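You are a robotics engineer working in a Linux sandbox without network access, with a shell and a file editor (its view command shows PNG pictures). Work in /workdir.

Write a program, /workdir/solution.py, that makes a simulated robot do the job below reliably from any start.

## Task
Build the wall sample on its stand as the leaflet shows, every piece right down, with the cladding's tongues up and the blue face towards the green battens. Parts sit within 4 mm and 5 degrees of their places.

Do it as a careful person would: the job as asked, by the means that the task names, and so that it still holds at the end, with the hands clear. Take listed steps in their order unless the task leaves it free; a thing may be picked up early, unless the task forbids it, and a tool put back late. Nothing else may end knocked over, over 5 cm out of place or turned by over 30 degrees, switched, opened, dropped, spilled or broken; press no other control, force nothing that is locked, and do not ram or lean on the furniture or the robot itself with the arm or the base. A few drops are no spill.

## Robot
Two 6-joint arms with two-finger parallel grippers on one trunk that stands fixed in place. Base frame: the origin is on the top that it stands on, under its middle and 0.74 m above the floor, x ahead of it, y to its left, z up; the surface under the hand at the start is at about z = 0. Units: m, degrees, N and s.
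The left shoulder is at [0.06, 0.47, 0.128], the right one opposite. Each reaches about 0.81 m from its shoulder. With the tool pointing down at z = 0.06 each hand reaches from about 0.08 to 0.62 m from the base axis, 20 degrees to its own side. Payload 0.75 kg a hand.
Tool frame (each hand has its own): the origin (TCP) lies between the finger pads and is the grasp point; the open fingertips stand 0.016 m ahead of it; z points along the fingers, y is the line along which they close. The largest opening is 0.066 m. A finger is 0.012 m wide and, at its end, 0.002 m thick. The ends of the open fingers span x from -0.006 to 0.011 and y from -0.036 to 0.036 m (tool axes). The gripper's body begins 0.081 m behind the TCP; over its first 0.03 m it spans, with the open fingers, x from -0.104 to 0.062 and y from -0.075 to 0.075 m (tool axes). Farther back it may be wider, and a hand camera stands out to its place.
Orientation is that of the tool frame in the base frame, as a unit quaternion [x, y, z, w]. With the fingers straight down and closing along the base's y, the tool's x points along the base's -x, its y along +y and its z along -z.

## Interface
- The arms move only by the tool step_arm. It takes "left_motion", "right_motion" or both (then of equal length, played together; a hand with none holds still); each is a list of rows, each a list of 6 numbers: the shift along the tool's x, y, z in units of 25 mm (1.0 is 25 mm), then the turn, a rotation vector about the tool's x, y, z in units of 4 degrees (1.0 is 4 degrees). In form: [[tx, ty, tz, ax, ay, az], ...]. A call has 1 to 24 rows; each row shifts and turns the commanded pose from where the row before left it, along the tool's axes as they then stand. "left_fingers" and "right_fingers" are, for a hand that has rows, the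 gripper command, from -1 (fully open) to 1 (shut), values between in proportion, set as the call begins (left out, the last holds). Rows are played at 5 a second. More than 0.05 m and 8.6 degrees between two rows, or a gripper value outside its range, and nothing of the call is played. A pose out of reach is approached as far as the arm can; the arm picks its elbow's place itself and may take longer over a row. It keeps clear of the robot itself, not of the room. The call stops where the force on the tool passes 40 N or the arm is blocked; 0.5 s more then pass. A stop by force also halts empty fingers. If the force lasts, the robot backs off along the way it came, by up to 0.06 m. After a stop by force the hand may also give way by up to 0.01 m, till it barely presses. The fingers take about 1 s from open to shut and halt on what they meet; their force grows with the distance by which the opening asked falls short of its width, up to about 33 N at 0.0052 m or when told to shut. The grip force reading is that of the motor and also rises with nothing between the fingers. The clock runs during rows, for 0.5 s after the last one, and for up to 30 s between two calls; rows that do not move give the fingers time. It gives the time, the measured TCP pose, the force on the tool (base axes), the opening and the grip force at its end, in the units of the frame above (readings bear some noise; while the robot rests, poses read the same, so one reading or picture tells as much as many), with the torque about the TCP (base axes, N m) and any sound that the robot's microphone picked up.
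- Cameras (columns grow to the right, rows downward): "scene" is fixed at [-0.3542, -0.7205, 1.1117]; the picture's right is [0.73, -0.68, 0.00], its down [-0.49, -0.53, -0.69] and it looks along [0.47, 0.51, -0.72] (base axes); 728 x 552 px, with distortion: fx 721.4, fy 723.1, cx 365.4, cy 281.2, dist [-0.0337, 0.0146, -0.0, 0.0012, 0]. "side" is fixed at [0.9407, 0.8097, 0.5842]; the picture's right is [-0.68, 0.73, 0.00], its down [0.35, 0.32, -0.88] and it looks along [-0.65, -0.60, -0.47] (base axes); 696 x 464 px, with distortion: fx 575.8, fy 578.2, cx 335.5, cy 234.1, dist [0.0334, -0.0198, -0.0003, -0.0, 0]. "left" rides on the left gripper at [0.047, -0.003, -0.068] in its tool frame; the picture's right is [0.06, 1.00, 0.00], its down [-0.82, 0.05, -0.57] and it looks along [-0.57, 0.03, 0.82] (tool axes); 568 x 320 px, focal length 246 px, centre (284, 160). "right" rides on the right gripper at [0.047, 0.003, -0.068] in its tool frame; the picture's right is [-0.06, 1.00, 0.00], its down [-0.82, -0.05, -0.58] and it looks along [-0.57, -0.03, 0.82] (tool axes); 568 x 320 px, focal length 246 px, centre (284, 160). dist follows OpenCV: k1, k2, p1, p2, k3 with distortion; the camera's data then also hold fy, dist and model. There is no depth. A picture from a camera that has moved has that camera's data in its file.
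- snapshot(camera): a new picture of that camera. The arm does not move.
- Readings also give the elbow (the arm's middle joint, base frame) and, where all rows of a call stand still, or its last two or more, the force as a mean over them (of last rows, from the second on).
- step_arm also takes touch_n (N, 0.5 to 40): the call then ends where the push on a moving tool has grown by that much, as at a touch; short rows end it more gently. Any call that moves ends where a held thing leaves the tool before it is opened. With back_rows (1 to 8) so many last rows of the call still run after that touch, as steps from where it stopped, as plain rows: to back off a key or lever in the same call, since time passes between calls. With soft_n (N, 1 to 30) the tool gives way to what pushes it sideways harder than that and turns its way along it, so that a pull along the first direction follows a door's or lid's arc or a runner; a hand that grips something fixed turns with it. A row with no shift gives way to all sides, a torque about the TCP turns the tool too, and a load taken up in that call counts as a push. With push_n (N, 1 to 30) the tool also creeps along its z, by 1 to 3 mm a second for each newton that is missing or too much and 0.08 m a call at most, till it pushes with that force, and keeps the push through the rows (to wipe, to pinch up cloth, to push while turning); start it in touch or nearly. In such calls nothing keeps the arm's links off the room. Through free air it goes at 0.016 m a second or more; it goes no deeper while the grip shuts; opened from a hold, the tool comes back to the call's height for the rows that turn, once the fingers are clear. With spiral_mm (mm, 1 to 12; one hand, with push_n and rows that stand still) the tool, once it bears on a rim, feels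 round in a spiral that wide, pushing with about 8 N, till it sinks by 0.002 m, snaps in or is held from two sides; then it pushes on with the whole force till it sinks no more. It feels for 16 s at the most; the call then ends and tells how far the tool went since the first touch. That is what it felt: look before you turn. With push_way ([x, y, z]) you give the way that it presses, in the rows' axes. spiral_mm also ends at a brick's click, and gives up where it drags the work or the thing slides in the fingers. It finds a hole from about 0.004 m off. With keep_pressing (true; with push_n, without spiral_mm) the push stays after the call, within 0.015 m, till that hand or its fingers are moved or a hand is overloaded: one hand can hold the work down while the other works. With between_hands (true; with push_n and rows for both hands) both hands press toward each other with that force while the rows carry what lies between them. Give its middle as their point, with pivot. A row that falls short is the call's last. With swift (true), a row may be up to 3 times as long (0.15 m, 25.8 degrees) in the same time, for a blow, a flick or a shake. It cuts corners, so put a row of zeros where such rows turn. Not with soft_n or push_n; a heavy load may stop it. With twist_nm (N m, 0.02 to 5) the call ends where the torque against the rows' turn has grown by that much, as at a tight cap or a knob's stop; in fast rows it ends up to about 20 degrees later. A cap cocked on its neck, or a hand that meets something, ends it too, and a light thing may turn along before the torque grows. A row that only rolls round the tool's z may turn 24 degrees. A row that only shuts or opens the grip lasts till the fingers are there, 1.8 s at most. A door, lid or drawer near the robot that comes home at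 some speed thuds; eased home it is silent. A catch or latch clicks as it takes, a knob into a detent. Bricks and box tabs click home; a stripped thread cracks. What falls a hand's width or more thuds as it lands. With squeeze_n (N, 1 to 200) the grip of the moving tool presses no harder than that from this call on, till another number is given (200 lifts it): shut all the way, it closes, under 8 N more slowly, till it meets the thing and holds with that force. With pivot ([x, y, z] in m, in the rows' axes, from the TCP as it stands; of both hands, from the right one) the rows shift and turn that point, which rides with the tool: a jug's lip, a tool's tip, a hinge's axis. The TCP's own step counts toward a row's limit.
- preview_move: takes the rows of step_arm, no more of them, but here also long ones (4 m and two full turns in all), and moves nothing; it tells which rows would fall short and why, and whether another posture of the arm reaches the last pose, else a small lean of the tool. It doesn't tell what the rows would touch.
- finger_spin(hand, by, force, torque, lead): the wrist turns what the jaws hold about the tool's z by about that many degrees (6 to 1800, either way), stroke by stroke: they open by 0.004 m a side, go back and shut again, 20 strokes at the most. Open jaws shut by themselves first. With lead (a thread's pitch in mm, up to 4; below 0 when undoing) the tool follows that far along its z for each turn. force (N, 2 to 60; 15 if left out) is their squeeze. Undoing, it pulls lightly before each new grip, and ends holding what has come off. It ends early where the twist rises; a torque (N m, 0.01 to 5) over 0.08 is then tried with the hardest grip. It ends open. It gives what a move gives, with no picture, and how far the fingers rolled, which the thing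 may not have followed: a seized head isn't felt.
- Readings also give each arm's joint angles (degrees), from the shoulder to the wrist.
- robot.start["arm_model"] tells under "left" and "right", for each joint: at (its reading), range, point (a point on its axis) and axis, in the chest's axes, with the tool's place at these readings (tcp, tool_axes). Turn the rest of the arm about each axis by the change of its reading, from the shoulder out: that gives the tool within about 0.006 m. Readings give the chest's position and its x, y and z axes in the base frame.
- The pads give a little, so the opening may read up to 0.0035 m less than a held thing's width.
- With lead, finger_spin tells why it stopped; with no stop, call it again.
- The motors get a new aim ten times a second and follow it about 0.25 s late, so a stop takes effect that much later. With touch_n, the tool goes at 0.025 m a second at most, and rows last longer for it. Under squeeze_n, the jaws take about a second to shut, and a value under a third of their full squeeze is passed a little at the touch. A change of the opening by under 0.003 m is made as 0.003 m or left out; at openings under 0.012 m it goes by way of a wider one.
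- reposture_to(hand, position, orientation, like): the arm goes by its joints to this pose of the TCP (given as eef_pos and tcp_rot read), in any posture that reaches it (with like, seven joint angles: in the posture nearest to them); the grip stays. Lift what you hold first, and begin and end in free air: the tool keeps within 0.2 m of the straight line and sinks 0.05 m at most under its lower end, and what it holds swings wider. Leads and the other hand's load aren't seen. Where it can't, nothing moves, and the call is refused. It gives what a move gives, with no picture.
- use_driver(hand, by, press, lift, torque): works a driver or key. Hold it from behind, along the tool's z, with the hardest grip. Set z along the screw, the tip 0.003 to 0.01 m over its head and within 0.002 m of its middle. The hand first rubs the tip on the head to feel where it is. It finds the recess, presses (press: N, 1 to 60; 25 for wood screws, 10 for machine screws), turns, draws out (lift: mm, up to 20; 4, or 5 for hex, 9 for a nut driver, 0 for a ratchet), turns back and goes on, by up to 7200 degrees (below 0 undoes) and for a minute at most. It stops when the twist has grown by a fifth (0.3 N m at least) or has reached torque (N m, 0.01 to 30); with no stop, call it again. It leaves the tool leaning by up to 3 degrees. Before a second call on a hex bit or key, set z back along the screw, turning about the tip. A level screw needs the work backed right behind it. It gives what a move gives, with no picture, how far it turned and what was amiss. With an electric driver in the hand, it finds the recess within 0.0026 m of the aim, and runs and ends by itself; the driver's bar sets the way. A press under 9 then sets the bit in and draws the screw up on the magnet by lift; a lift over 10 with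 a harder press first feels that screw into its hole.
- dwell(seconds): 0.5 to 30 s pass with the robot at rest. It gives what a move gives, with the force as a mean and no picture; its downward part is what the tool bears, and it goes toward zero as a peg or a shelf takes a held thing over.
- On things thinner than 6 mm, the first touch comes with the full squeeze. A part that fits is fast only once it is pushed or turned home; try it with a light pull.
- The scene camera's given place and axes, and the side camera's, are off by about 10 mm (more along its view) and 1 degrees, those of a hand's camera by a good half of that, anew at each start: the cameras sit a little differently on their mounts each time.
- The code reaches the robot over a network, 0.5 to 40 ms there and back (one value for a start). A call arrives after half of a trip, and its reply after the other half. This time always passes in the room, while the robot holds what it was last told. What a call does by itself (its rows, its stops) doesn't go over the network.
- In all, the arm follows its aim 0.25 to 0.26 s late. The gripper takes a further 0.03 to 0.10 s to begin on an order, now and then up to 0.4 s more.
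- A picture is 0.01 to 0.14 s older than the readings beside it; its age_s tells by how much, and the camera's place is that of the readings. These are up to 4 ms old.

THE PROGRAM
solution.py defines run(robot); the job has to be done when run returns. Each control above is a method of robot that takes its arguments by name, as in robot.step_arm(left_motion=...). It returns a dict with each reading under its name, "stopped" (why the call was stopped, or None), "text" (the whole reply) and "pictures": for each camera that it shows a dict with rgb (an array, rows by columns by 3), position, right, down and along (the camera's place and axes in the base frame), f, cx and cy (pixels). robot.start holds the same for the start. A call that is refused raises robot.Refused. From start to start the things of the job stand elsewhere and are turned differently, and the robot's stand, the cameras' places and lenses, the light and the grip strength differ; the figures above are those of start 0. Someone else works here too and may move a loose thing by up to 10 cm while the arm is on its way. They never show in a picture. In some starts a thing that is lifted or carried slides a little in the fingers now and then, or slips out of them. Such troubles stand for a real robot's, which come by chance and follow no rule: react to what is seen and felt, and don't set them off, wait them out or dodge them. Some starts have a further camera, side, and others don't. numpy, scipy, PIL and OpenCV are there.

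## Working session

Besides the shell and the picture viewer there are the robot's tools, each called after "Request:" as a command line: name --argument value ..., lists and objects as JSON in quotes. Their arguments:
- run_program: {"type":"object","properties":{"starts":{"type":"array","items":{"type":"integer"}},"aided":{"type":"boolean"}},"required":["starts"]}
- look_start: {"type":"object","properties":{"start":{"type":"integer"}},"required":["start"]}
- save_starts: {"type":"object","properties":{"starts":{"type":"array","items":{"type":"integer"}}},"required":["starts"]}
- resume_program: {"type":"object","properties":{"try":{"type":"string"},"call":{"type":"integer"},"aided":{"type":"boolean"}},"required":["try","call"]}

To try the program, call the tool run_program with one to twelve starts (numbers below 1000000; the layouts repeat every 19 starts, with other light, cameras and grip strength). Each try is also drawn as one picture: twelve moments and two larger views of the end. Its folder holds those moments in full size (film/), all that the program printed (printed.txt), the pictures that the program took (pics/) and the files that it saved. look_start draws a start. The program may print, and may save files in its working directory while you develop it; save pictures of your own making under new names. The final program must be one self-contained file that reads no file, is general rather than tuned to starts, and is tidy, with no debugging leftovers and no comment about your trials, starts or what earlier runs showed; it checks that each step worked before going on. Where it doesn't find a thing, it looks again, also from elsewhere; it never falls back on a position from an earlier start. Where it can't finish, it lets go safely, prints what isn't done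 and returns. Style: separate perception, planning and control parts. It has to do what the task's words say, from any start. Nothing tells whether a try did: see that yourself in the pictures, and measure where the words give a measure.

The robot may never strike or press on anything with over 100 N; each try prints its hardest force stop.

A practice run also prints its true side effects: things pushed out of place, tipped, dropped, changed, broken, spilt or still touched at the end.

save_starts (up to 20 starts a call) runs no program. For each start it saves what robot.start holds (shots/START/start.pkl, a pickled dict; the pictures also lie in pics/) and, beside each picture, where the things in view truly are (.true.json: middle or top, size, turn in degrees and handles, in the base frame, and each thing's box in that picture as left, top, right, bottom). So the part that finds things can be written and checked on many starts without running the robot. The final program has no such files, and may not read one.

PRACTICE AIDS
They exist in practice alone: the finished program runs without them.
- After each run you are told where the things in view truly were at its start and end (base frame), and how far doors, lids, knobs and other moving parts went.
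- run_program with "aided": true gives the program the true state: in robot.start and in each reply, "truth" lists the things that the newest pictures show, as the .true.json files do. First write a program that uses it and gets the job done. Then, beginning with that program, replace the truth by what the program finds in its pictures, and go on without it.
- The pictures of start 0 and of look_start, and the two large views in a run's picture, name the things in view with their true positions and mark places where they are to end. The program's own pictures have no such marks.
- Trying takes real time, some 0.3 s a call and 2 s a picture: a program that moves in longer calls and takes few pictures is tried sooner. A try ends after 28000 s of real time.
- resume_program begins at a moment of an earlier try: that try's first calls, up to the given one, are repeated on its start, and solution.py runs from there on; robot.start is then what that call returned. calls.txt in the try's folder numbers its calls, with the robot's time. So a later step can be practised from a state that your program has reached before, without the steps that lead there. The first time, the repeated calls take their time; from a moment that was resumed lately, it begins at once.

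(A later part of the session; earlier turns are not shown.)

```bash
cd /workdir && ls && wc -l src/*.py && cat src/50_plan.py
```

```text
build.py
dev
pics
runs
shots
solution.py
src
start0
tmp
   262 src/10_geometry.py
   162 src/20_things.py
   145 src/30_belief.py
   211 src/35_edges.py
   117 src/40_search.py
   234 src/45_scene.py
   301 src/50_plan.py
   115 src/55_route.py
    60 src/57_view.py
   117 src/60_control.py
   235 src/65_skills.py
   173 src/70_job.py
  2132 total
# ======================================================================================
# Planning
# ======================================================================================

@dataclass
class Way:
    """Poses in the stand's axes: a part is lined up at each stop, led through the entry, then lowered to the end."""
    stops: np.ndarray
    entry: np.ndarray
    end: np.ndarray

    def poses(self):
        return np.r_[self.stops, self.entry, [self.end]]


@dataclass
class Place:
    """Where a part goes, and the stops on its way there, in the stand's axes and in millimetres.

    The last stop but one is 5 mm over the part's slot or tenon; a part that has neither is let go there.
    """
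    kind: Kind
    stops: list
    tipped: bool = False  # a long board goes in with one corner first

    def pose(self):
        return shift(np.multiply(self.stops[-1], MM))

    def error(self, pose):
        """How far the part's middle is shifted and turned from this place."""
        middle = shift(self.kind.middle)
        return vector_of(inverse(self.pose() @ middle) @ pose @ middle)

    def free_drop(self):
        """The height over its place from which on the stand holds the part, so that it can be let go."""
        return (self.stops[-2][Z] - 17 - self.stops[-1][Z]) * MM

    def is_guided(self):
        return bool(self.free_drop() > 0)

    def holds(self, pose):
        offset = (pose - self.pose())[:3, 3]
        return norm(offset[:2]) < 0.004 and offset[Z] < self.free_drop()

    def entries(self):
        """(cost, stops, entry) for each way of getting the part in.

        Tipped, its low corner has room to spare. That corner is then slid to the end of the slot,
        which leaves all the play to the other corner as the part is levelled.
        """
        stops = shift(np.multiply(self.stops[:-1], MM))
        depth, beyond = 13, 2 + 20 * self.kind.height
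        yield 4 * self.tipped, stops, raised([-depth * MM] * self.is_guided()) @ stops[-1]
        for side in (-1, 1) if self.tipped else ():
            corner = shift([0, side * self.kind.boxes.halves[0, Y], 0])
            poses = np.array([stops[-1] @ shift([0, side * out * MM, -down * MM]) @ corner @ turn(X, -side * roll * DEG) @ inverse(corner)
                              for out, down, roll in ((-3.5, 1, 5), (-3.5, depth, 5), (beyond, depth, 5), (beyond, depth, 0))])
            yield 0, np.r_[stops[:-1], poses[:1]], poses[1:]

    def releases(self):
        """(cost, pose) for letting go in the place itself, or above it where the hand has no room lower."""
        heights = np.arange(0.01, self.free_drop() + MM / 2, 0.012)
        return [(0, self.pose()), *zip(8 + heights / 0.008, raised(heights) @ self.pose())]


# In the order of the leaflet's steps.
WALL = [Place(PLASTER, [(-82.4, 0, 62), (-82.4, 0, 39), (-82.4, 0, 12)], tipped=True),
        Place(STRAND, [(-38, 0, 100), (-64, 0, 72), (-64.5, 0, 39), (-64.5, 0, 12)], tipped=True),
        *[Place(CLADDING, [(74.2, 0, 182), (74.2, 0, 163), (74.2, 0, z)], tipped=True) for z in (34, 74, 114)],
        *[Place(BATTEN, [(26, y, 84), (47.5, y, 39), (47.5, y, 12)]) for y in (-44.7, 44.7)],
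        Place(FIBRE, [(0, 0, 100), (20, 0, 70), (20, 0, 39), (20, 0, 12)], tipped=True),
        Place(INSULATION, [(-24, 0, 203), (-24, 0, 189), (-24, 0, 66.5), (-24, 0, 64)]),
        *[Place(STUD, [(-24, y * side, z) for y, z in ((60, 203), (60, 189), (60, 92), (53.5, 87), (53.5, 64))]) for side in (-1, 1)],
        Place(PLATE, [(-24, 0, 235), (-24, 0, 217), (-24, 0, 184)])]

TILTS = np.array([0] + [tilt * side for tilt in (7, 14, 21, 30, 45, 60, 75, 90) for side in (-1, 1)]) * DEG
CLOSING = {X: turn(Z, np.pi / 2) @ UPSIDE_DOWN, Y: UPSIDE_DOWN, Z: turn(X, np.pi / 2)}
SQUARE = np.zeros((1, 2))
SKEWS = np.concatenate([np.array([(15, 0), (27, 0), (38, 0), (0, 8), (0, 13), (0, 21), (0, 30)]) * side for side in (-DEG, DEG)])
APPROACH = np.array([0, 0.015, 0.035, 0.06])
REGRASP_COST = 5.0


@dataclass
class Grasps:
    """Ways to hold a thing: tool poses in its axes, the widths between the pads, and how poor each hold is."""
    tools: np.ndarray
    widths: np.ndarray
    costs: np.ndarray

    def __getitem__(self, which):
        return Grasps(self.tools[which], self.widths[which], self.costs[which])


@cache
def grasps_of(kind):
    rows = []
    for order, (axis, width, points) in enumerate(kind.grips):
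        tilts = np.arange(0, 360, 15) * DEG if axis == Z else TILTS
        for rank, point in enumerate(points):
            tools = (shift(np.multiply(point, MM)) @ CLOSING[axis] @ turn(Y, tilts)[:, None] @ [UPRIGHT, HALF_TURN]).reshape(-1, 4, 4)
            free = hand_boxes((width + 4) * MM).at(tools).gap(kind.boxes) > 0.0015
            rows += [(tool, width * MM, 0.3 * order + 0.8 * rank / len(points)) for tool in tools[free]]
    return Grasps(*map(np.array, zip(*rows)))


def pick_opening(width, skew=SQUARE[0]):
    return np.minimum(width + 0.016 + 0.027 * norm(skew), FULL_OPENING)


def release_opening(width):
    return min(width + 0.007, FULL_OPENING)


def skewed(tools, skew):
    """Tool poses swivelled and rolled out of square with the thing, which the shutting pads then turn."""
    level = shift(tools[..., :3, 3] - [0, 0, 0.008]) @ turn(Z, np.arctan2(tools[..., 1, 1], tools[..., 0, 1]))
    return level @ turn(Z, skew[0]) @ turn(Y, skew[1]) @ inverse(level) @ tools


def posture_costs(arm, ways, spare=DEG):
    """How awkward each way (..., steps, 4, 4) of the tool is for the arm; infinite where it is out of reach."""
    q = arm.solve(ways)
    slack = arm.slack(q).min(-1)
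    lean = np.arccos(np.clip(-ways[..., 0, 2, 2], -1, 1))
    cost = 2 * np.exp(-np.maximum(slack, 0) / (5 * DEG)) + (lean / (45 * DEG)) ** 2
    for trouble in arm.troubles:
        cost += 4 * np.exp(-np.square(norm((q - trouble)[..., :5]).min(-1) / (18 * DEG)))
    smooth = np.abs(np.diff(q, axis=-2)).max((-1, -2)) < 35 * DEG
    return np.where((slack > spare) & smooth & (np.abs(ways[..., 0, 2, 1]) < 0.55) & (lean < 100 * DEG), cost, np.inf)


def way_costs(arm, ways, openings, obstacles, least=0.001, spare=DEG):
    """posture_costs for ways (n, steps, 4, 4), raised for tight spots and infinite where the hand would touch."""
    costs = posture_costs(arm, ways, spare)
    for opening in np.unique(openings[np.isfinite(costs)]):
        which = np.isfinite(costs) & (openings == opening)
        gaps = clearance(arm, arm.solve(ways[which]).reshape(-1, 6), hand_boxes(opening), obstacles)
        gaps = gaps.reshape(which.sum(), -1).min(1)
        costs[which] += np.where(gaps > least, 6 / (1 + np.exp(gaps / 0.002)) + 2 * np.exp(-gaps / 0.008), np.inf)
    return costs


def hold_costs(kind, poses, grasps):
    """Rises with the torque that the thing's weight has about the closing axis."""
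    tools = poses @ grasps.tools
    lever = np.cross(kind.centre(poses) - tools[..., :3, 3], tools[..., :3, 1])[..., 2]
    return (lever * kind.volume / 7e-6) ** 2


@dataclass
class Move:
    """One hand's part of a transfer: how it takes the body and, unless that goes to the wall, where it sets it down."""
    cost: float
    arm: ArmModel
    body: Body
    twin: np.ndarray
    grasp: np.ndarray
    width: float
    skew: np.ndarray
    spot: np.ndarray = None

    def tool(self):
        return skewed(self.body.pose() @ self.twin @ self.grasp, self.skew)

    def opening(self):
        return pick_opening(self.width, self.skew)


class Planner:
    """Finds which hand takes a part and how, by way of the table where one hold cannot do both ends."""

    def __init__(self, scene):
        self.scene = scene

    def next_move(self, place, bodies):
        """The first move of the best plan that brings one of these bodies to the place, or None."""
        grasps = grasps_of(place.kind)
        ends = self.ends(place, bodies)
        for skews, least in ((SQUARE, 0.001), (SQUARE, -0.005), (SKEWS, 0.001)):
            picks = [pick for body in bodies for arm in ends for pick in self.picks(arm, body, grasps, skews, least)]
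            moves = [replace(pick, cost=pick.cost + ends[pick.arm][index]) for pick, index in picks]
            best = min(moves, key=lambda move: move.cost, default=None)
            if picks and best.cost > 2 * REGRASP_COST:
                moves += [move for body in bodies for move in self.regrasps([p for p, _ in picks if p.body is body], ends)]
                best = min(moves, key=lambda move: move.cost)
            if picks and np.isfinite(best.cost):
                return best
        return None

    def way_in(self, move, place):
        """The best way to the place for the body as the hand really holds it, or None."""
        held = Grasps(inverse(move.body.on_carrier())[None], np.array([move.width]), 0)
        entries, releases = self.insertions(move.arm, place, held, [move.body], -0.001, -0.5 * DEG)
        if np.isfinite(entries.min() + releases.min()):
            return Way(*list(place.entries())[entries.argmin()][1:], place.releases()[releases.argmin()][1])
        return None

    def spot_for(self, move, place):
        """Where to set down the body as the hand really holds it, or None."""
        held = replace(move, cost=0, grasp=inverse(move.body.on_carrier()))
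        if move.spot is not None:
            way = backed_off(move.spot @ held.grasp, APPROACH)[None]
            free = move.body.kind.boxes.at(move.spot).gap(self.scene.things(move.body)) > 0.01
            if free and np.isfinite(posture_costs(move.arm, way, -0.5 * DEG)):
                return move.spot
        return next((regrasp.spot for regrasp in self.regrasps([held], self.ends(place, [move.body]))), None)

    def push(self, body, pose):
        """The arm and the tool pose with which shut fingers best press the body down to this pose, or None."""
        high_end = np.sign(body.pose()[2, Y]) * (abs(body.pose()[2, Y]) > DEG) * 0.4 * body.kind.boxes.halves[-1, Y]
        yaw, lean, roll = np.mgrid[0:360:30, 0:31:10, 0:360:30].reshape(3, -1) * DEG
        tools = pose @ shift([0, high_end, body.kind.height]) @ turn(Z, yaw) @ turn(Y, lean) @ turn(Z, roll) @ UPSIDE_DOWN @ raised(-0.016)
        ways = raised(np.linspace(0, body.pose()[2, 3] - pose[2, 3] + 0.025, 5)) @ tools[:, None]
        options = [(cost, arm, tool) for arm in self.scene.arms.values()
                   for cost, tool in zip(way_costs(arm, ways, np.zeros(len(ways)), self.scene.things(body)), tools)]
        cost, arm, tool = min(options, key=lambda option: option[0])
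        return (arm, tool) if np.isfinite(cost) else None

    def ends(self, place, bodies):
        """For each arm, the cost of fitting the part with each grasp."""
        grasps, pose = grasps_of(place.kind), self.scene.all_of(STAND)[0].pose() @ place.pose()
        return {arm: np.maximum(*[costs.min(0) for costs in self.insertions(arm, place, grasps, bodies)])
                + grasps.costs + hold_costs(place.kind, pose, grasps) for arm in self.scene.arms.values()}

    def insertions(self, arm, place, grasps, bodies, least=0.001, spare=DEG):
        """The costs of the place's entries and of its releases (rows) with each grasp (columns)."""
        stand, obstacles = self.scene.all_of(STAND)[0].pose(), self.scene.things(*bodies)
        openings = np.array([release_opening(width) for width in grasps.widths])

        def costs_along(poses):
            tools = stand @ np.array([pose for a, b in zip(poses, poses[1:]) for pose in steps(a, b, 0.02)]) @ grasps.tools[:, None]
            return way_costs(arm, tools, openings, obstacles, least, spare)

        def costs_above(pose, heights):
            return posture_costs(arm, backed_off(stand @ pose @ grasps.tools, heights), spare)

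        entries = [cost + costs_along([stops[0], *stops, *entry]) + np.minimum(costs_above(stops[0], [0, 0.04, 0.08]), 3)
                   for cost, stops, entry in place.entries()]
        mouth = shift(np.multiply(place.stops[-2], MM))
        releases = [cost + costs_along([mouth, mouth, pose]) + np.minimum(costs_above(pose, [0, 0.04]), 3)
                    + np.where(np.isfinite(costs_above(pose, APPROACH[:3])), 0, np.inf) for cost, pose in place.releases()]
        return np.array(entries), np.array(releases)

    def picks(self, arm, body, grasps, skews, least):
        """(move, index of its grasp) for each way in which the arm can take the body from where it lies."""
        others = self.scene.things(body)
        for twin in body.kind.twins:
            pose = body.pose() @ twin
            for skew in skews:
                ways = backed_off(skewed(pose @ grasps.tools, skew), APPROACH)
                obstacles = Boxes.join([others, body.boxes()]) if skew.any() else others
                costs = way_costs(arm, ways, pick_opening(grasps.widths, skew), obstacles, least)
                costs += hold_costs(body.kind, pose, grasps) + norm(skew) / (12 * DEG)
                for index in np.flatnonzero(np.isfinite(costs)):
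                    held = body.kind.boxes.at(ways[index, 0] @ inverse(grasps.tools[index]))
                    if not skew.any() or held.gap(Boxes.join([others, arm.foot()])) > 0.003:
                        yield Move(costs[index], arm, body, twin, grasps.tools[index], grasps.widths[index], skew), index

    def spots(self, body, count):
        """Random poses in which the body could rest in a free part of the table, and how crowded each one is."""
        kind, rng = body.kind, self.scene.rng
        rests = [rest @ twin for rest in kind.rests for twin in kind.twins if kind not in SHEETS or rest is kind.rests[0]]
        places = np.c_[rng.uniform(0.1, 0.56, count), rng.uniform(-0.55, 0.55, count), np.zeros(count)]
        poses = shift(places) @ turn(Z, rng.uniform(0, 2 * np.pi, count)) @ np.array(rests)[rng.integers(len(rests), size=count)]
        room = kind.boxes.at(poses).gap(Boxes.join([self.scene.things(body), *[a.foot() for a in self.scene.arms.values()]]))
        inland = np.array([cv2.pointPolygonTest(self.scene.table, place[:2], True) for place in places])
        free = (room > 0.018) & (inland > 0.09)
        return poses[free], 4 * np.exp(-room[free] / 0.025)

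    def regrasps(self, picks, ends):
        """Moves to the table from where one more move reaches the wall; failing that, ones that stand the body up."""
        if not picks:
            return
        body, obstacles = picks[0].body, self.scene.things(picks[0].body)
        kind, grasps = body.kind, grasps_of(body.kind)
        spots, crowding = self.spots(body, 2500)
        picks = sorted(picks, key=lambda pick: pick.cost)
        picks = picks[:20] + picks[20::1 + len(picks) // 40]
        finals = [(arm, twin, index) for arm, costs in ends.items() for index in np.argsort(costs)[:16]
                  if np.isfinite(costs[index]) for twin in kind.twins]

        def costs_at(arm, poses, grasp, width, checked):
            ways, opening = backed_off(poses @ grasp, APPROACH if checked else APPROACH[[0, -1]]), pick_opening(width)
            costs = way_costs(arm, ways, np.full(len(ways), opening), obstacles, 0.002) if checked else posture_costs(arm, ways)
            reached = np.flatnonzero(np.isfinite(costs))
            costs[reached[hand_boxes(opening).at(ways[reached, 0]).bottom() < 0.002]] = np.inf
            return costs + hold_costs(kind, poses, Grasps(grasp, width, 0))

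        for checked in (False, True):
            down = np.array([pick.cost + costs_at(pick.arm, spots, pick.grasp, pick.width, checked) for pick in picks])
            onward = np.min([ends[arm][i] + costs_at(arm, spots @ twin, grasps.tools[i], grasps.widths[i], checked)
                             for arm, twin, i in finals] + [np.full(len(spots), np.inf)], 0)
            stepping_stone = 40 + 10 * (np.abs(spots[:, 2, 2]) < 0.5) + 40 * norm(spots[:, :2, 3] - [0.35, 0])
            total = down.min(0) + np.minimum(onward, stepping_stone) + crowding + REGRASP_COST * (2 if kind in SHEETS else 1)
            best = np.argsort(total)[:60]
            spots, crowding = spots[best], crowding[best]
        if len(best) and np.isfinite(total[best[0]]):
            yield replace(picks[down[:, best[0]].argmin()], cost=total[best[0]], spot=spots[0])
```

```bash
cd /workdir && cat src/60_control.py src/65_skills.py src/70_job.py
```

```text
# ======================================================================================
# Control
# ======================================================================================

FINGERTIPS = np.array([[x, 0, z] for x in (-0.02, 0.02) for z in (-0.02, 0.016)])
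STRIDE, SHORT_STRIDE = 0.011, 0.007  # the longest steps near things and into a slot
JAM = 0.005  # the lag that tells that a step met something


class Setback(Exception):
    """A step did not work, and has to be planned afresh."""


class Drive:
    """Moves one arm so that its joints read what is asked, in spite of their friction.

    Each joint trails its command by a play that opposes its last motion, which is allowed for.
    The command also carries a bias, which is learnt from where the joints come to rest.
    """

    PLAY = np.array([0.28, -0.08, 0.43, 0.14, 0.11, 0.28]) * DEG
    PLAY_BY_REACH = np.array([0, 1.68, 0, 0, 0, 0]) * DEG
    ROW_UNITS = np.r_[[0.025] * 3, [4 * DEG] * 3]

    def __init__(self, robot, arm):
        self.robot, self.arm = robot, arm
        self.aim, self.lag = read_pose(robot.start, arm.hand), np.zeros(6)

    def step(self, rows, **options):
        """Plays rows; tells whether the arm reached them all. If not, its command starts afresh from where it is."""
        hand = self.arm.hand
        reply = self.robot.step_arm(**{f"{hand}_motion": rows}, **options)
        self.arm.read(reply)
        reached = not reply["stopped"] and "out of reach" not in reply["text"]
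        if not reached:
            self.aim, self.lag = read_pose(reply, hand), np.zeros(6)
        if reply["stopped"]:
            raise Setback(f"the {hand} arm stopped: {reply['stopped']}")
        return reached

    def follow(self, path, pace=0.03, touching=False):
        """Goes through the postures of path, easing in and out; pace is the hand's way in one row."""
        start = self.arm.q
        path = np.array([start, *path])
        legs = np.maximum(travel(self.arm, path[:-1], path[1:]), np.abs(np.diff(path, axis=0)).max(1) * 0.3)
        along = np.r_[0, np.cumsum(legs + 1e-6)]
        speeds = np.ones(int(along[-1] / pace) + 3)
        speeds[[0, -1]], speeds[-2] = 0.4, 0.7
        postures = np.stack([np.interp(np.cumsum(speeds) / speeds.sum() * along[-1], along, joint) for joint in path.T], 1)
        rows = []
        for before, posture in zip([start, *postures], postures):
            self.lag = np.clip(self.lag + (posture - before) / (0.06 * DEG), -1, 1)
            reach = norm(link_frames(np.zeros(3), posture)[4][:2, 3])
            command = posture + (self.PLAY + self.PLAY_BY_REACH * reach) * self.lag
            command[0] = np.clip(command[0], *self.arm.range[:, 0])
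            rows += self.rows_to(link_frames(self.arm.shoulder, command)[-1])
        rows.append([0.0] * 6)
        reached = all(self.step(rows[first:first + 24]) for first in range(0, len(rows), 24))
        if not reached and travel(self.arm, self.arm.q, path[-1]) > 0.008:
            raise Setback(f"the {self.arm.hand} arm fell short")
        if reached and not touching:
            bias = min(0.5 + along[-1] / 0.2, 1) * (path[-1] - self.arm.q)
            self.aim = link_frames(self.arm.shoulder, command - bias)[-1]

    def rows_to(self, aim):
        motion = vector_of(inverse(self.aim) @ aim)
        count = int(max(norm(motion[:3]) / 0.048, norm(motion[3:]) / (8.3 * DEG))) + 1
        part = pose_of(np.r_[0, 0, 0, motion[3:] / count])[:3, :3]
        self.aim = aim
        return [(np.r_[motion[:3] @ np.linalg.matrix_power(part, i), motion[3:]] / count / self.ROW_UNITS).tolist()
                for i in range(count)]

    def glide(self, tool, pace=0.015, touching=False):
        """Moves the tool along a straight line."""
        path = self.arm.solve(steps(self.arm.pose(), tool, 0.015))
        if self.arm.slack(path).min() < min(self.arm.slack(self.arm.q), 0) - 1.5 * DEG:
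            raise Setback(f"the {self.arm.hand} arm does not reach")
        self.follow(path, pace, touching)

    def miss(self, tool, points):
        """How far points that ride with the tool are from where this pose would have them."""
        return transform(self.arm.pose(), points) - transform(tool, points)

    def settle(self, tool, points, tolerance):
        """Corrects until points that ride with the tool are this near their places, as seen from above."""
        for _ in range(4):
            if norm(self.miss(tool, points) * [1, 1, 0.3]).max() < tolerance:
                break
            self.glide(tool)

    def stride(self, tool, points):
        """One step near things, with a second try for joints that stick; tells whether the points got down."""
        for extra in (0, 0.004):
            self.glide(raised(-extra) @ tool, touching=True)
            if self.miss(tool, points)[:, Z].max() < JAM:
                return True
        return False

    def descend(self, tool):
        """Goes to this pose stride by stride; tells whether it got there without meeting anything."""
        return all(self.stride(step, FINGERTIPS) for step in steps(self.arm.pose(), tool, STRIDE))

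    def press(self, tool, firmness):
        """Lowers the tool past this pose until it is held back by firmness (a distance), then eases off."""
        for extra in (0.001, 0.004, 0.007):
            goal = raised(-firmness - extra) @ tool
            self.glide(goal, touching=True)
            if self.arm.pose()[2, 3] - goal[2, 3] > firmness:
                break
        self.lag[:] = 0
        self.follow([self.arm.q], touching=True)

    def fingers(self, opening):
        command = float(np.clip(1 - 2 * opening / FULL_OPENING, -1, 1))
        self.step([[0.0] * 6], **{f"{self.arm.hand}_fingers": command})


# ---- Skills --------------------------------------------------------------------------

SHUT_HAND = hand_boxes(0)


class Skills:
    """Moves under the eyes of the hand cameras; each raises Setback where it does not work."""

    def __init__(self, robot):
        self.robot, self.scene = robot, Scene(robot.start)
        self.arms = list(self.scene.arms.values())
        self.drives = {arm: Drive(robot, arm) for arm in self.arms}

    def picture(self, arm):
        return View(self.robot.snapshot(camera=arm.hand)["pictures"][arm.hand], arm, self.scene.other(arm))

    # Getting about

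    def go(self, arm, goal, floor=0.0):
        scene = self.scene
        path = route(arm, arm.q, goal, scene.carried(arm), scene.obstacles(arm), scene.rng, floor)
        if path is None:
            raise Setback(f"there is no free route for the {arm.hand} arm")
        for posture in path:
            room = clearance(arm, np.array([arm.q, posture]), scene.carried(arm), scene.obstacles(arm)).min()
            self.drives[arm].follow([posture], 0.035 if room > 0.035 else 0.025)

    def park(self, arm):
        goal = mirrored(arm.hand, PARKED)
        if np.abs(arm.q - goal).max() > 3 * DEG:
            self.go(arm, goal, SURVEY_HEIGHT if self.scene.missing else 0)

    def back_off(self, arm):
        """Lifts the hand, with what it holds, clear of what is around it."""
        scene = self.scene
        around = Boxes.join([scene.obstacles(arm), *[body.boxes().grown(0.02) for body in scene.lost]])
        distance = rise(arm, arm.pose(), scene.carried(arm) if scene.on(arm) else SHUT_HAND, around, 0.03)
        start = arm.pose()
        for part in [0.012, distance] if distance > 0.02 else [distance] if distance else []:
            self.drives[arm].glide(backed_off(start, [part])[0], touching=part < distance)

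    def tour(self, stops):
        """Pictures from these (arm, posture) stops, high over the table."""
        views = []
        for arm, posture in stops:
            try:
                self.park(self.scene.other(arm))
                self.go(arm, posture, SURVEY_HEIGHT)
                views.append(self.picture(arm))
            except Setback as reason:
                print(f"Leaving out one view: {reason}.")
        return views

    # Taking and setting down

    def take(self, move):
        arm, body, drive = move.arm, move.body, self.drives[move.arm]
        self.park(self.scene.other(arm))
        drive.fingers(move.opening())
        planned = move.tool()
        hover = rise(arm, planned, SHUT_HAND, body.boxes(), 0.03)
        self.go(arm, arm.solve(backed_off(planned, [hover])[0]))
        body.loosen(LEANING / 2)
        view = self.picture(arm)
        self.scene.check_table(view)
        if body in self.scene.bodies:
            self.scene.reconsider(view, body)

        def aim(distance):
            change = vector_of(inverse(planned) @ move.tool())
            if body not in self.scene.bodies or norm(change[:3]) > 0.012 or norm(change[3:]) > 10 * DEG:
                raise Setback("it is not where it was")
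            return backed_off(move.tool(), [distance])[0]

        heights = np.arange(0, hover + MM, 0.002)
        near = heights[np.minimum(SHUT_HAND.at(backed_off(planned, heights)).gap(body.boxes()), 0.007).argmax()]
        drive.settle(aim(near), FINGERTIPS, 0.002)
        self.confirm(arm, body)
        drive.settle(aim(near), FINGERTIPS, 0.0012)
        if not drive.descend(aim(0)):
            raise Setback("the fingers met something")
        self.confirm(arm, body)
        drive.settle(aim(0), FINGERTIPS, 0.0015)
        self.grip(move)
        self.back_off(arm)
        self.watch(body, arm)

    def confirm(self, arm, body):
        body.loosen(2 * CREEP)
        self.scene.check(self.picture(arm), [body])

    def grip(self, move):
        """Shuts the fingers; the pads square the body, which keeps its place within their plane."""
        arm, body = move.arm, move.body
        self.drives[arm].fingers(0)
        if not -0.006 < arm.opening - move.width < 0.002 + 0.045 * norm(move.skew):
            self.drives[arm].fingers(move.opening())
            self.scene.lose(body)
            raise Setback("the fingers did not close on it")
        slid = vector_of(inverse(arm.pose()) @ move.tool()) * [1, 0, 1, 0, 1, 0]
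        body.put(arm.pose() @ pose_of(slid) @ inverse(move.grasp), GRIPPED + norm(move.skew) * SLIP, arm, arm.pose())
        arm.load_changed()

    def watch(self, body, *arms):
        """Takes new pictures of a held body and of the stand."""
        stands = self.scene.all_of(STAND)
        if body.carrier.opening < 0.005:
            raise Setback("it slipped out of the fingers")
        body.loosen(WOBBLE)
        for stand in stands:
            stand.loosen(CREEP)
        views = [self.picture(arm) for arm in arms]
        for view in views:
            self.scene.check(view, stands)
            if stands != self.scene.all_of(STAND):
                raise Setback("the stand is not where it was")
        if body.carrier in arms:
            self.scene.find_held(views, body)
        for view in views:
            self.scene.observe(view, [body], may_move=True)

    def let_go(self, body, opening, carrier=None):
        arm = body.carrier
        self.drives[arm].fingers(opening)
        body.put(body.pose(), LEANING / 2, carrier)
        arm.load_changed()

    def set_down(self, move, spot):
        arm, body, drive = move.arm, move.body, self.drives[move.arm]

        def aim(height):
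            return raised(height) @ spot @ inverse(body.on_carrier())

        self.park(self.scene.other(arm))
        self.go(arm, arm.solve(aim(0.03)))
        self.watch(body, arm)
        drive.settle(aim(0.007), body.kind.boxes.at(body.on_carrier()).corners()[0], 0.0015)
        drive.press(aim(0), 0.002)
        self.let_go(body, pick_opening(move.width))
        body.put(body.kind.levelled(body.pose())[0], FLAT)
        self.back_off(arm)
        self.scene.check_table(self.picture(arm))

    def leave(self, body):
        """Lowers a held body onto whatever is below it, and lets go."""
        arm = body.carrier
        with suppress(Setback):
            self.drives[arm].descend(raised(-body.boxes().bottom()) @ arm.pose())
        self.let_go(body, pick_opening(arm.opening))
        self.back_off(arm)

    # Fitting parts

    def post_observer(self, body, way):
        """Brings the other hand to where it sees the body go in."""
        scene, arm = self.scene, body.carrier
        observer, stand = scene.other(arm), scene.all_of(STAND)[0].pose()
        self.drives[observer].fingers(FULL_OPENING)
        poses = stand @ np.r_[raised([0.04]) @ way.stops[0], way.poses()]
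        postures = [arm.q, *arm.solve(poses @ inverse(body.on_carrier()))]
        swept = Boxes.join([arm.foot(), body.kind.boxes.at(poses[1]), *[arm.boxes(q) for q in postures]])
        for posture in viewpoints(scene, self.picture(observer), body, stand @ way.stops[-1], swept)[:4]:
            try:
                return self.go(observer, posture)
            except Setback as reason:
                print(f"Trying another viewpoint: {reason}.")

    def aim(self, body, pose):
        """The tool pose that gives a held body this pose in the stand's axes."""
        return self.scene.all_of(STAND)[0].pose() @ pose @ inverse(body.on_carrier())

    def line_up(self, body, pose):
        arm, drive = body.carrier, self.drives[body.carrier]
        for _ in range(4):
            drive.settle(self.aim(body, pose), body.underside(), 0.0008)
            self.watch(body, arm, self.scene.other(arm))
            if norm(drive.miss(self.aim(body, pose), body.underside()) * [1, 1, 0.3]).max() < 0.0011:
                break

    def advance(self, body, poses, stride):
        """Leads a held body from the first of these poses through the others; tells whether it got there.

        The tool's way is fixed at the start: to follow the stand with a part that is in it would drag it along.
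        """
        arm, drive, held = body.carrier, self.drives[body.carrier], body.on_carrier()
        tools = [self.aim(body, pose) for a, b in zip(poses, poses[1:]) for pose in steps(a, b, stride)]
        for count, tool in enumerate(tools, 1):
            if not drive.stride(tool, body.underside()) or count % 2 == 0 or count == len(tools):
                self.watch(body, self.scene.other(arm))
            if drive.miss(tool @ held @ inverse(body.on_carrier()), body.underside())[:, Z].max() > JAM:
                return False
        return True

    def insert(self, body, way, aside):
        """Leads a held body along the way, entering this far aside of it; tells whether it got to the end."""
        arm, observer = body.carrier, self.scene.other(body.carrier)
        self.park(observer)
        self.go(arm, arm.solve(self.aim(body, way.stops[0])))
        self.post_observer(body, way)
        self.watch(body, arm, observer)
        self.drives[arm].glide(self.aim(body, way.stops[0]))
        for a, b in zip(way.stops[1:], way.stops[2:]):
            self.line_up(body, a)
            if not self.advance(body, [a, b], STRIDE):
                return False
        self.line_up(body, shift(aside) @ way.stops[-1])
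        if not len(way.entry):
            return True
        if not self.advance(body, shift(aside) @ np.r_[way.stops[-1:], way.entry], SHORT_STRIDE):
            return False
        here = self.scene.on_stand(body)
        return self.advance(body, [here, shift([*here[:2, 3], way.end[Z, 3]])], STRIDE)

    def release(self, move, place):
        """Lets go of a body in the stand, after pressing it home if it has come that far down its slot."""
        arm, body = move.arm, move.body
        proud = place.error(self.scene.on_stand(body))[Z]
        if place.is_guided() and proud < JAM:
            self.drives[arm].press(raised(-proud) @ arm.pose(), 0.003)
            self.watch(body, self.scene.other(arm))
        self.let_go(body, release_opening(move.width), self.scene.all_of(STAND)[0])
        self.back_off(arm)

    def push_down(self, arm, tool, height):
        """Presses with shut fingers from this height above the tool pose down to it."""
        drive = self.drives[arm]
        self.park(self.scene.other(arm))
        drive.fingers(0)
        self.go(arm, arm.solve(raised(height + 0.02) @ tool))
        drive.settle(raised(height + 0.006) @ tool, FINGERTIPS, 0.0015)
        drive.descend(tool)
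        drive.press(arm.pose(), 0.005)
        self.back_off(arm)


# ======================================================================================
# The job
# ======================================================================================

class Unfinished(Exception):
    """The job cannot go on."""


class Job:
    ATTEMPTS = 9
    MISSES = np.array([0, 0, 1.5, -1.5]) * MM  # tried in turn where a part does not go in

    def __init__(self, robot):
        self.skills = Skills(robot)
        self.scene, self.arms = self.skills.scene, self.skills.arms
        self.planner = Planner(self.scene)
        self.built = []
        self.unfound = 0

    def build(self):
        self.survey()
        for place in WALL:
            self.install(place)

    # Finding things

    def whole_table(self, scatter):
        """Stops for a tour over the whole table, scattered by this angle around the usual ones."""
        return [(arm, np.clip(q + self.scene.rng.uniform(-1, 1, 6) * [1, 0, 0, 1, 0, 3] * scatter, *arm.range))
                for arm in self.arms for q in mirrored(arm.hand, SURVEY)]

    def survey(self):
        for arm in self.arms:
            with suppress(Setback):
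                self.skills.drives[arm].follow([arm.q - [0, 14 * DEG, 0, 0, 0, 0]])
        for scatter in (0, 8 * DEG, 12 * DEG):
            views = self.skills.tour(self.whole_table(scatter))
            if STAND in self.scene.missing:
                self.scene.calibrate(views)
            if STAND not in self.scene.missing:
                self.scene.search(views)
            if not self.scene.missing:
                break
        if STAND in self.scene.missing:
            raise Unfinished("the stand was not found")
        self.unfound = len(self.scene.missing)

    def loose(self, kind):
        """The loose bodies of a kind, after a search for whatever has gone missing."""
        scene = self.scene

        def at_hand():
            return [body for body in scene.all_of(kind) if body.carrier is None and STAND not in scene.missing]

        views = []
        for scatter in (None, 0, 10 * DEG):
            if at_hand() and len(scene.missing) <= self.unfound:
                break
            if scatter is not None:
                views += self.skills.tour(self.whole_table(scatter))
            elif scene.lost:
                spots = [body.pose()[:3, 3] for body in scene.lost]
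                views += self.skills.tour(survey_near([self.skills.picture(arm) for arm in self.arms], spots, scene.things(), 7))
            for view in views:
                scene.check_table(view)
            if views:
                scene.search(views)
        self.unfound = len(scene.missing)
        if not at_hand():
            raise Unfinished(f"the {'stand' if STAND in scene.missing else kind.name} was not found")
        return at_hand()

    # Building

    def install(self, place):
        for arm in self.arms:
            arm.troubles.clear()
        for _ in range(self.ATTEMPTS):
            bodies = self.loose(place.kind)
            move = self.planner.next_move(place, bodies)
            if move is None:
                self.scene.lose(bodies[0])
                continue
            try:
                self.transfer(move, place)
            except Setback as reason:
                print(f"Trying the {place.kind.name} again: {reason}.")
                move.arm.troubles.append(move.arm.q)
                self.recover(move, place)
            if move.body.carrier is not None and self.seat(move.body, place):
                self.built.append(move.body)
                return
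        raise Unfinished(f"the {place.kind.name} could not be fitted")

    def transfer(self, move, place):
        """Takes the body into the wall or, where this hold does not allow that, to a better spot on the table."""
        body = move.body
        self.skills.take(move)
        for miss in self.MISSES:
            way = self.planner.way_in(move, place) if move.spot is None else None
            if way is None:
                return self.put_by(move, place)
            closing = inverse(body.on_carrier())[:3, 1] * [1, 1, 0]
            doubtful = closing if place.tipped else np.cross([0, 0, 1], closing)
            if self.skills.insert(body, way, miss * doubtful) or place.holds(self.scene.on_stand(body)):
                return self.skills.release(move, place)
            self.skills.watch(body, *self.arms)
            self.skills.back_off(move.arm)
        raise Setback("it does not go in")

    def put_by(self, move, place):
        spot = self.planner.spot_for(move, place)
        if spot is None:
            raise Setback("there is no room to set it down")
        self.skills.set_down(move, spot)

    def recover(self, move, place):
        """Frees the hand after a setback."""
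        arm, body = move.arm, move.body
        if body in self.scene.on(None):
            self.scene.lose(body)
        for _ in range(4):
            try:
                stand = next(iter(self.scene.all_of(STAND)), None)
                if body.carrier is arm and (arm.opening < 0.005 or stand and place.holds(self.scene.on_stand(body))):
                    self.skills.let_go(body, release_opening(move.width), stand)
                self.skills.back_off(arm)
                if body.carrier is arm:
                    self.put_by(replace(move, spot=None), place)
                return
            except Setback as reason:
                print(f"Freeing the {arm.hand} hand again: {reason}.")
        if body.carrier is arm:
            raise Unfinished(f"the {place.kind.name} could not be set down")

    def seat(self, body, place):
        """Checks that a body that was let go sits in its place, and presses it down where it stands proud."""
        stand = body.carrier
        for pushes_left in (2, 1, 0):
            if norm(body.on_carrier()[:2, 3] - place.pose()[:2, 3]) > 0.012:
                break
            merit = self.scene.find_released([self.skills.picture(arm) for arm in self.arms], body, stand.pose() @ place.pose())
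            error = place.error(body.on_carrier())
            if merit < 0.1:
                break
            down = error[Z] < (0.0022 if pushes_left == 2 else 0.0033)
            if down and norm(error[:2]) < (0.003 if place.is_guided() else 0.0023) and norm(error[3:]) < 3 * DEG:
                return True
            push = self.planner.push(body, stand.pose() @ place.pose())
            if not pushes_left or push is None or norm(error[:2]) > 0.005 or down and not place.is_guided():
                body.put(body.pose(), LEANING)
                return False
            with suppress(Setback):
                self.skills.push_down(*push, max(error[Z], 0))
        self.scene.lose(body)
        return False

    def stand_clear(self):
        for arm in self.arms:
            with suppress(Setback):
                for body in self.scene.on(arm):
                    self.skills.leave(body)
                self.skills.park(arm)


def run(robot):
    job = Job(robot)
    try:
        job.build()
        print("The wall sample is built.")
    except Unfinished as reason:
        print(f"Not done, as {reason}. Still to be fitted: {', '.join(place.kind.name for place in WALL[len(job.built):])}.")
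    job.stand_clear()
```

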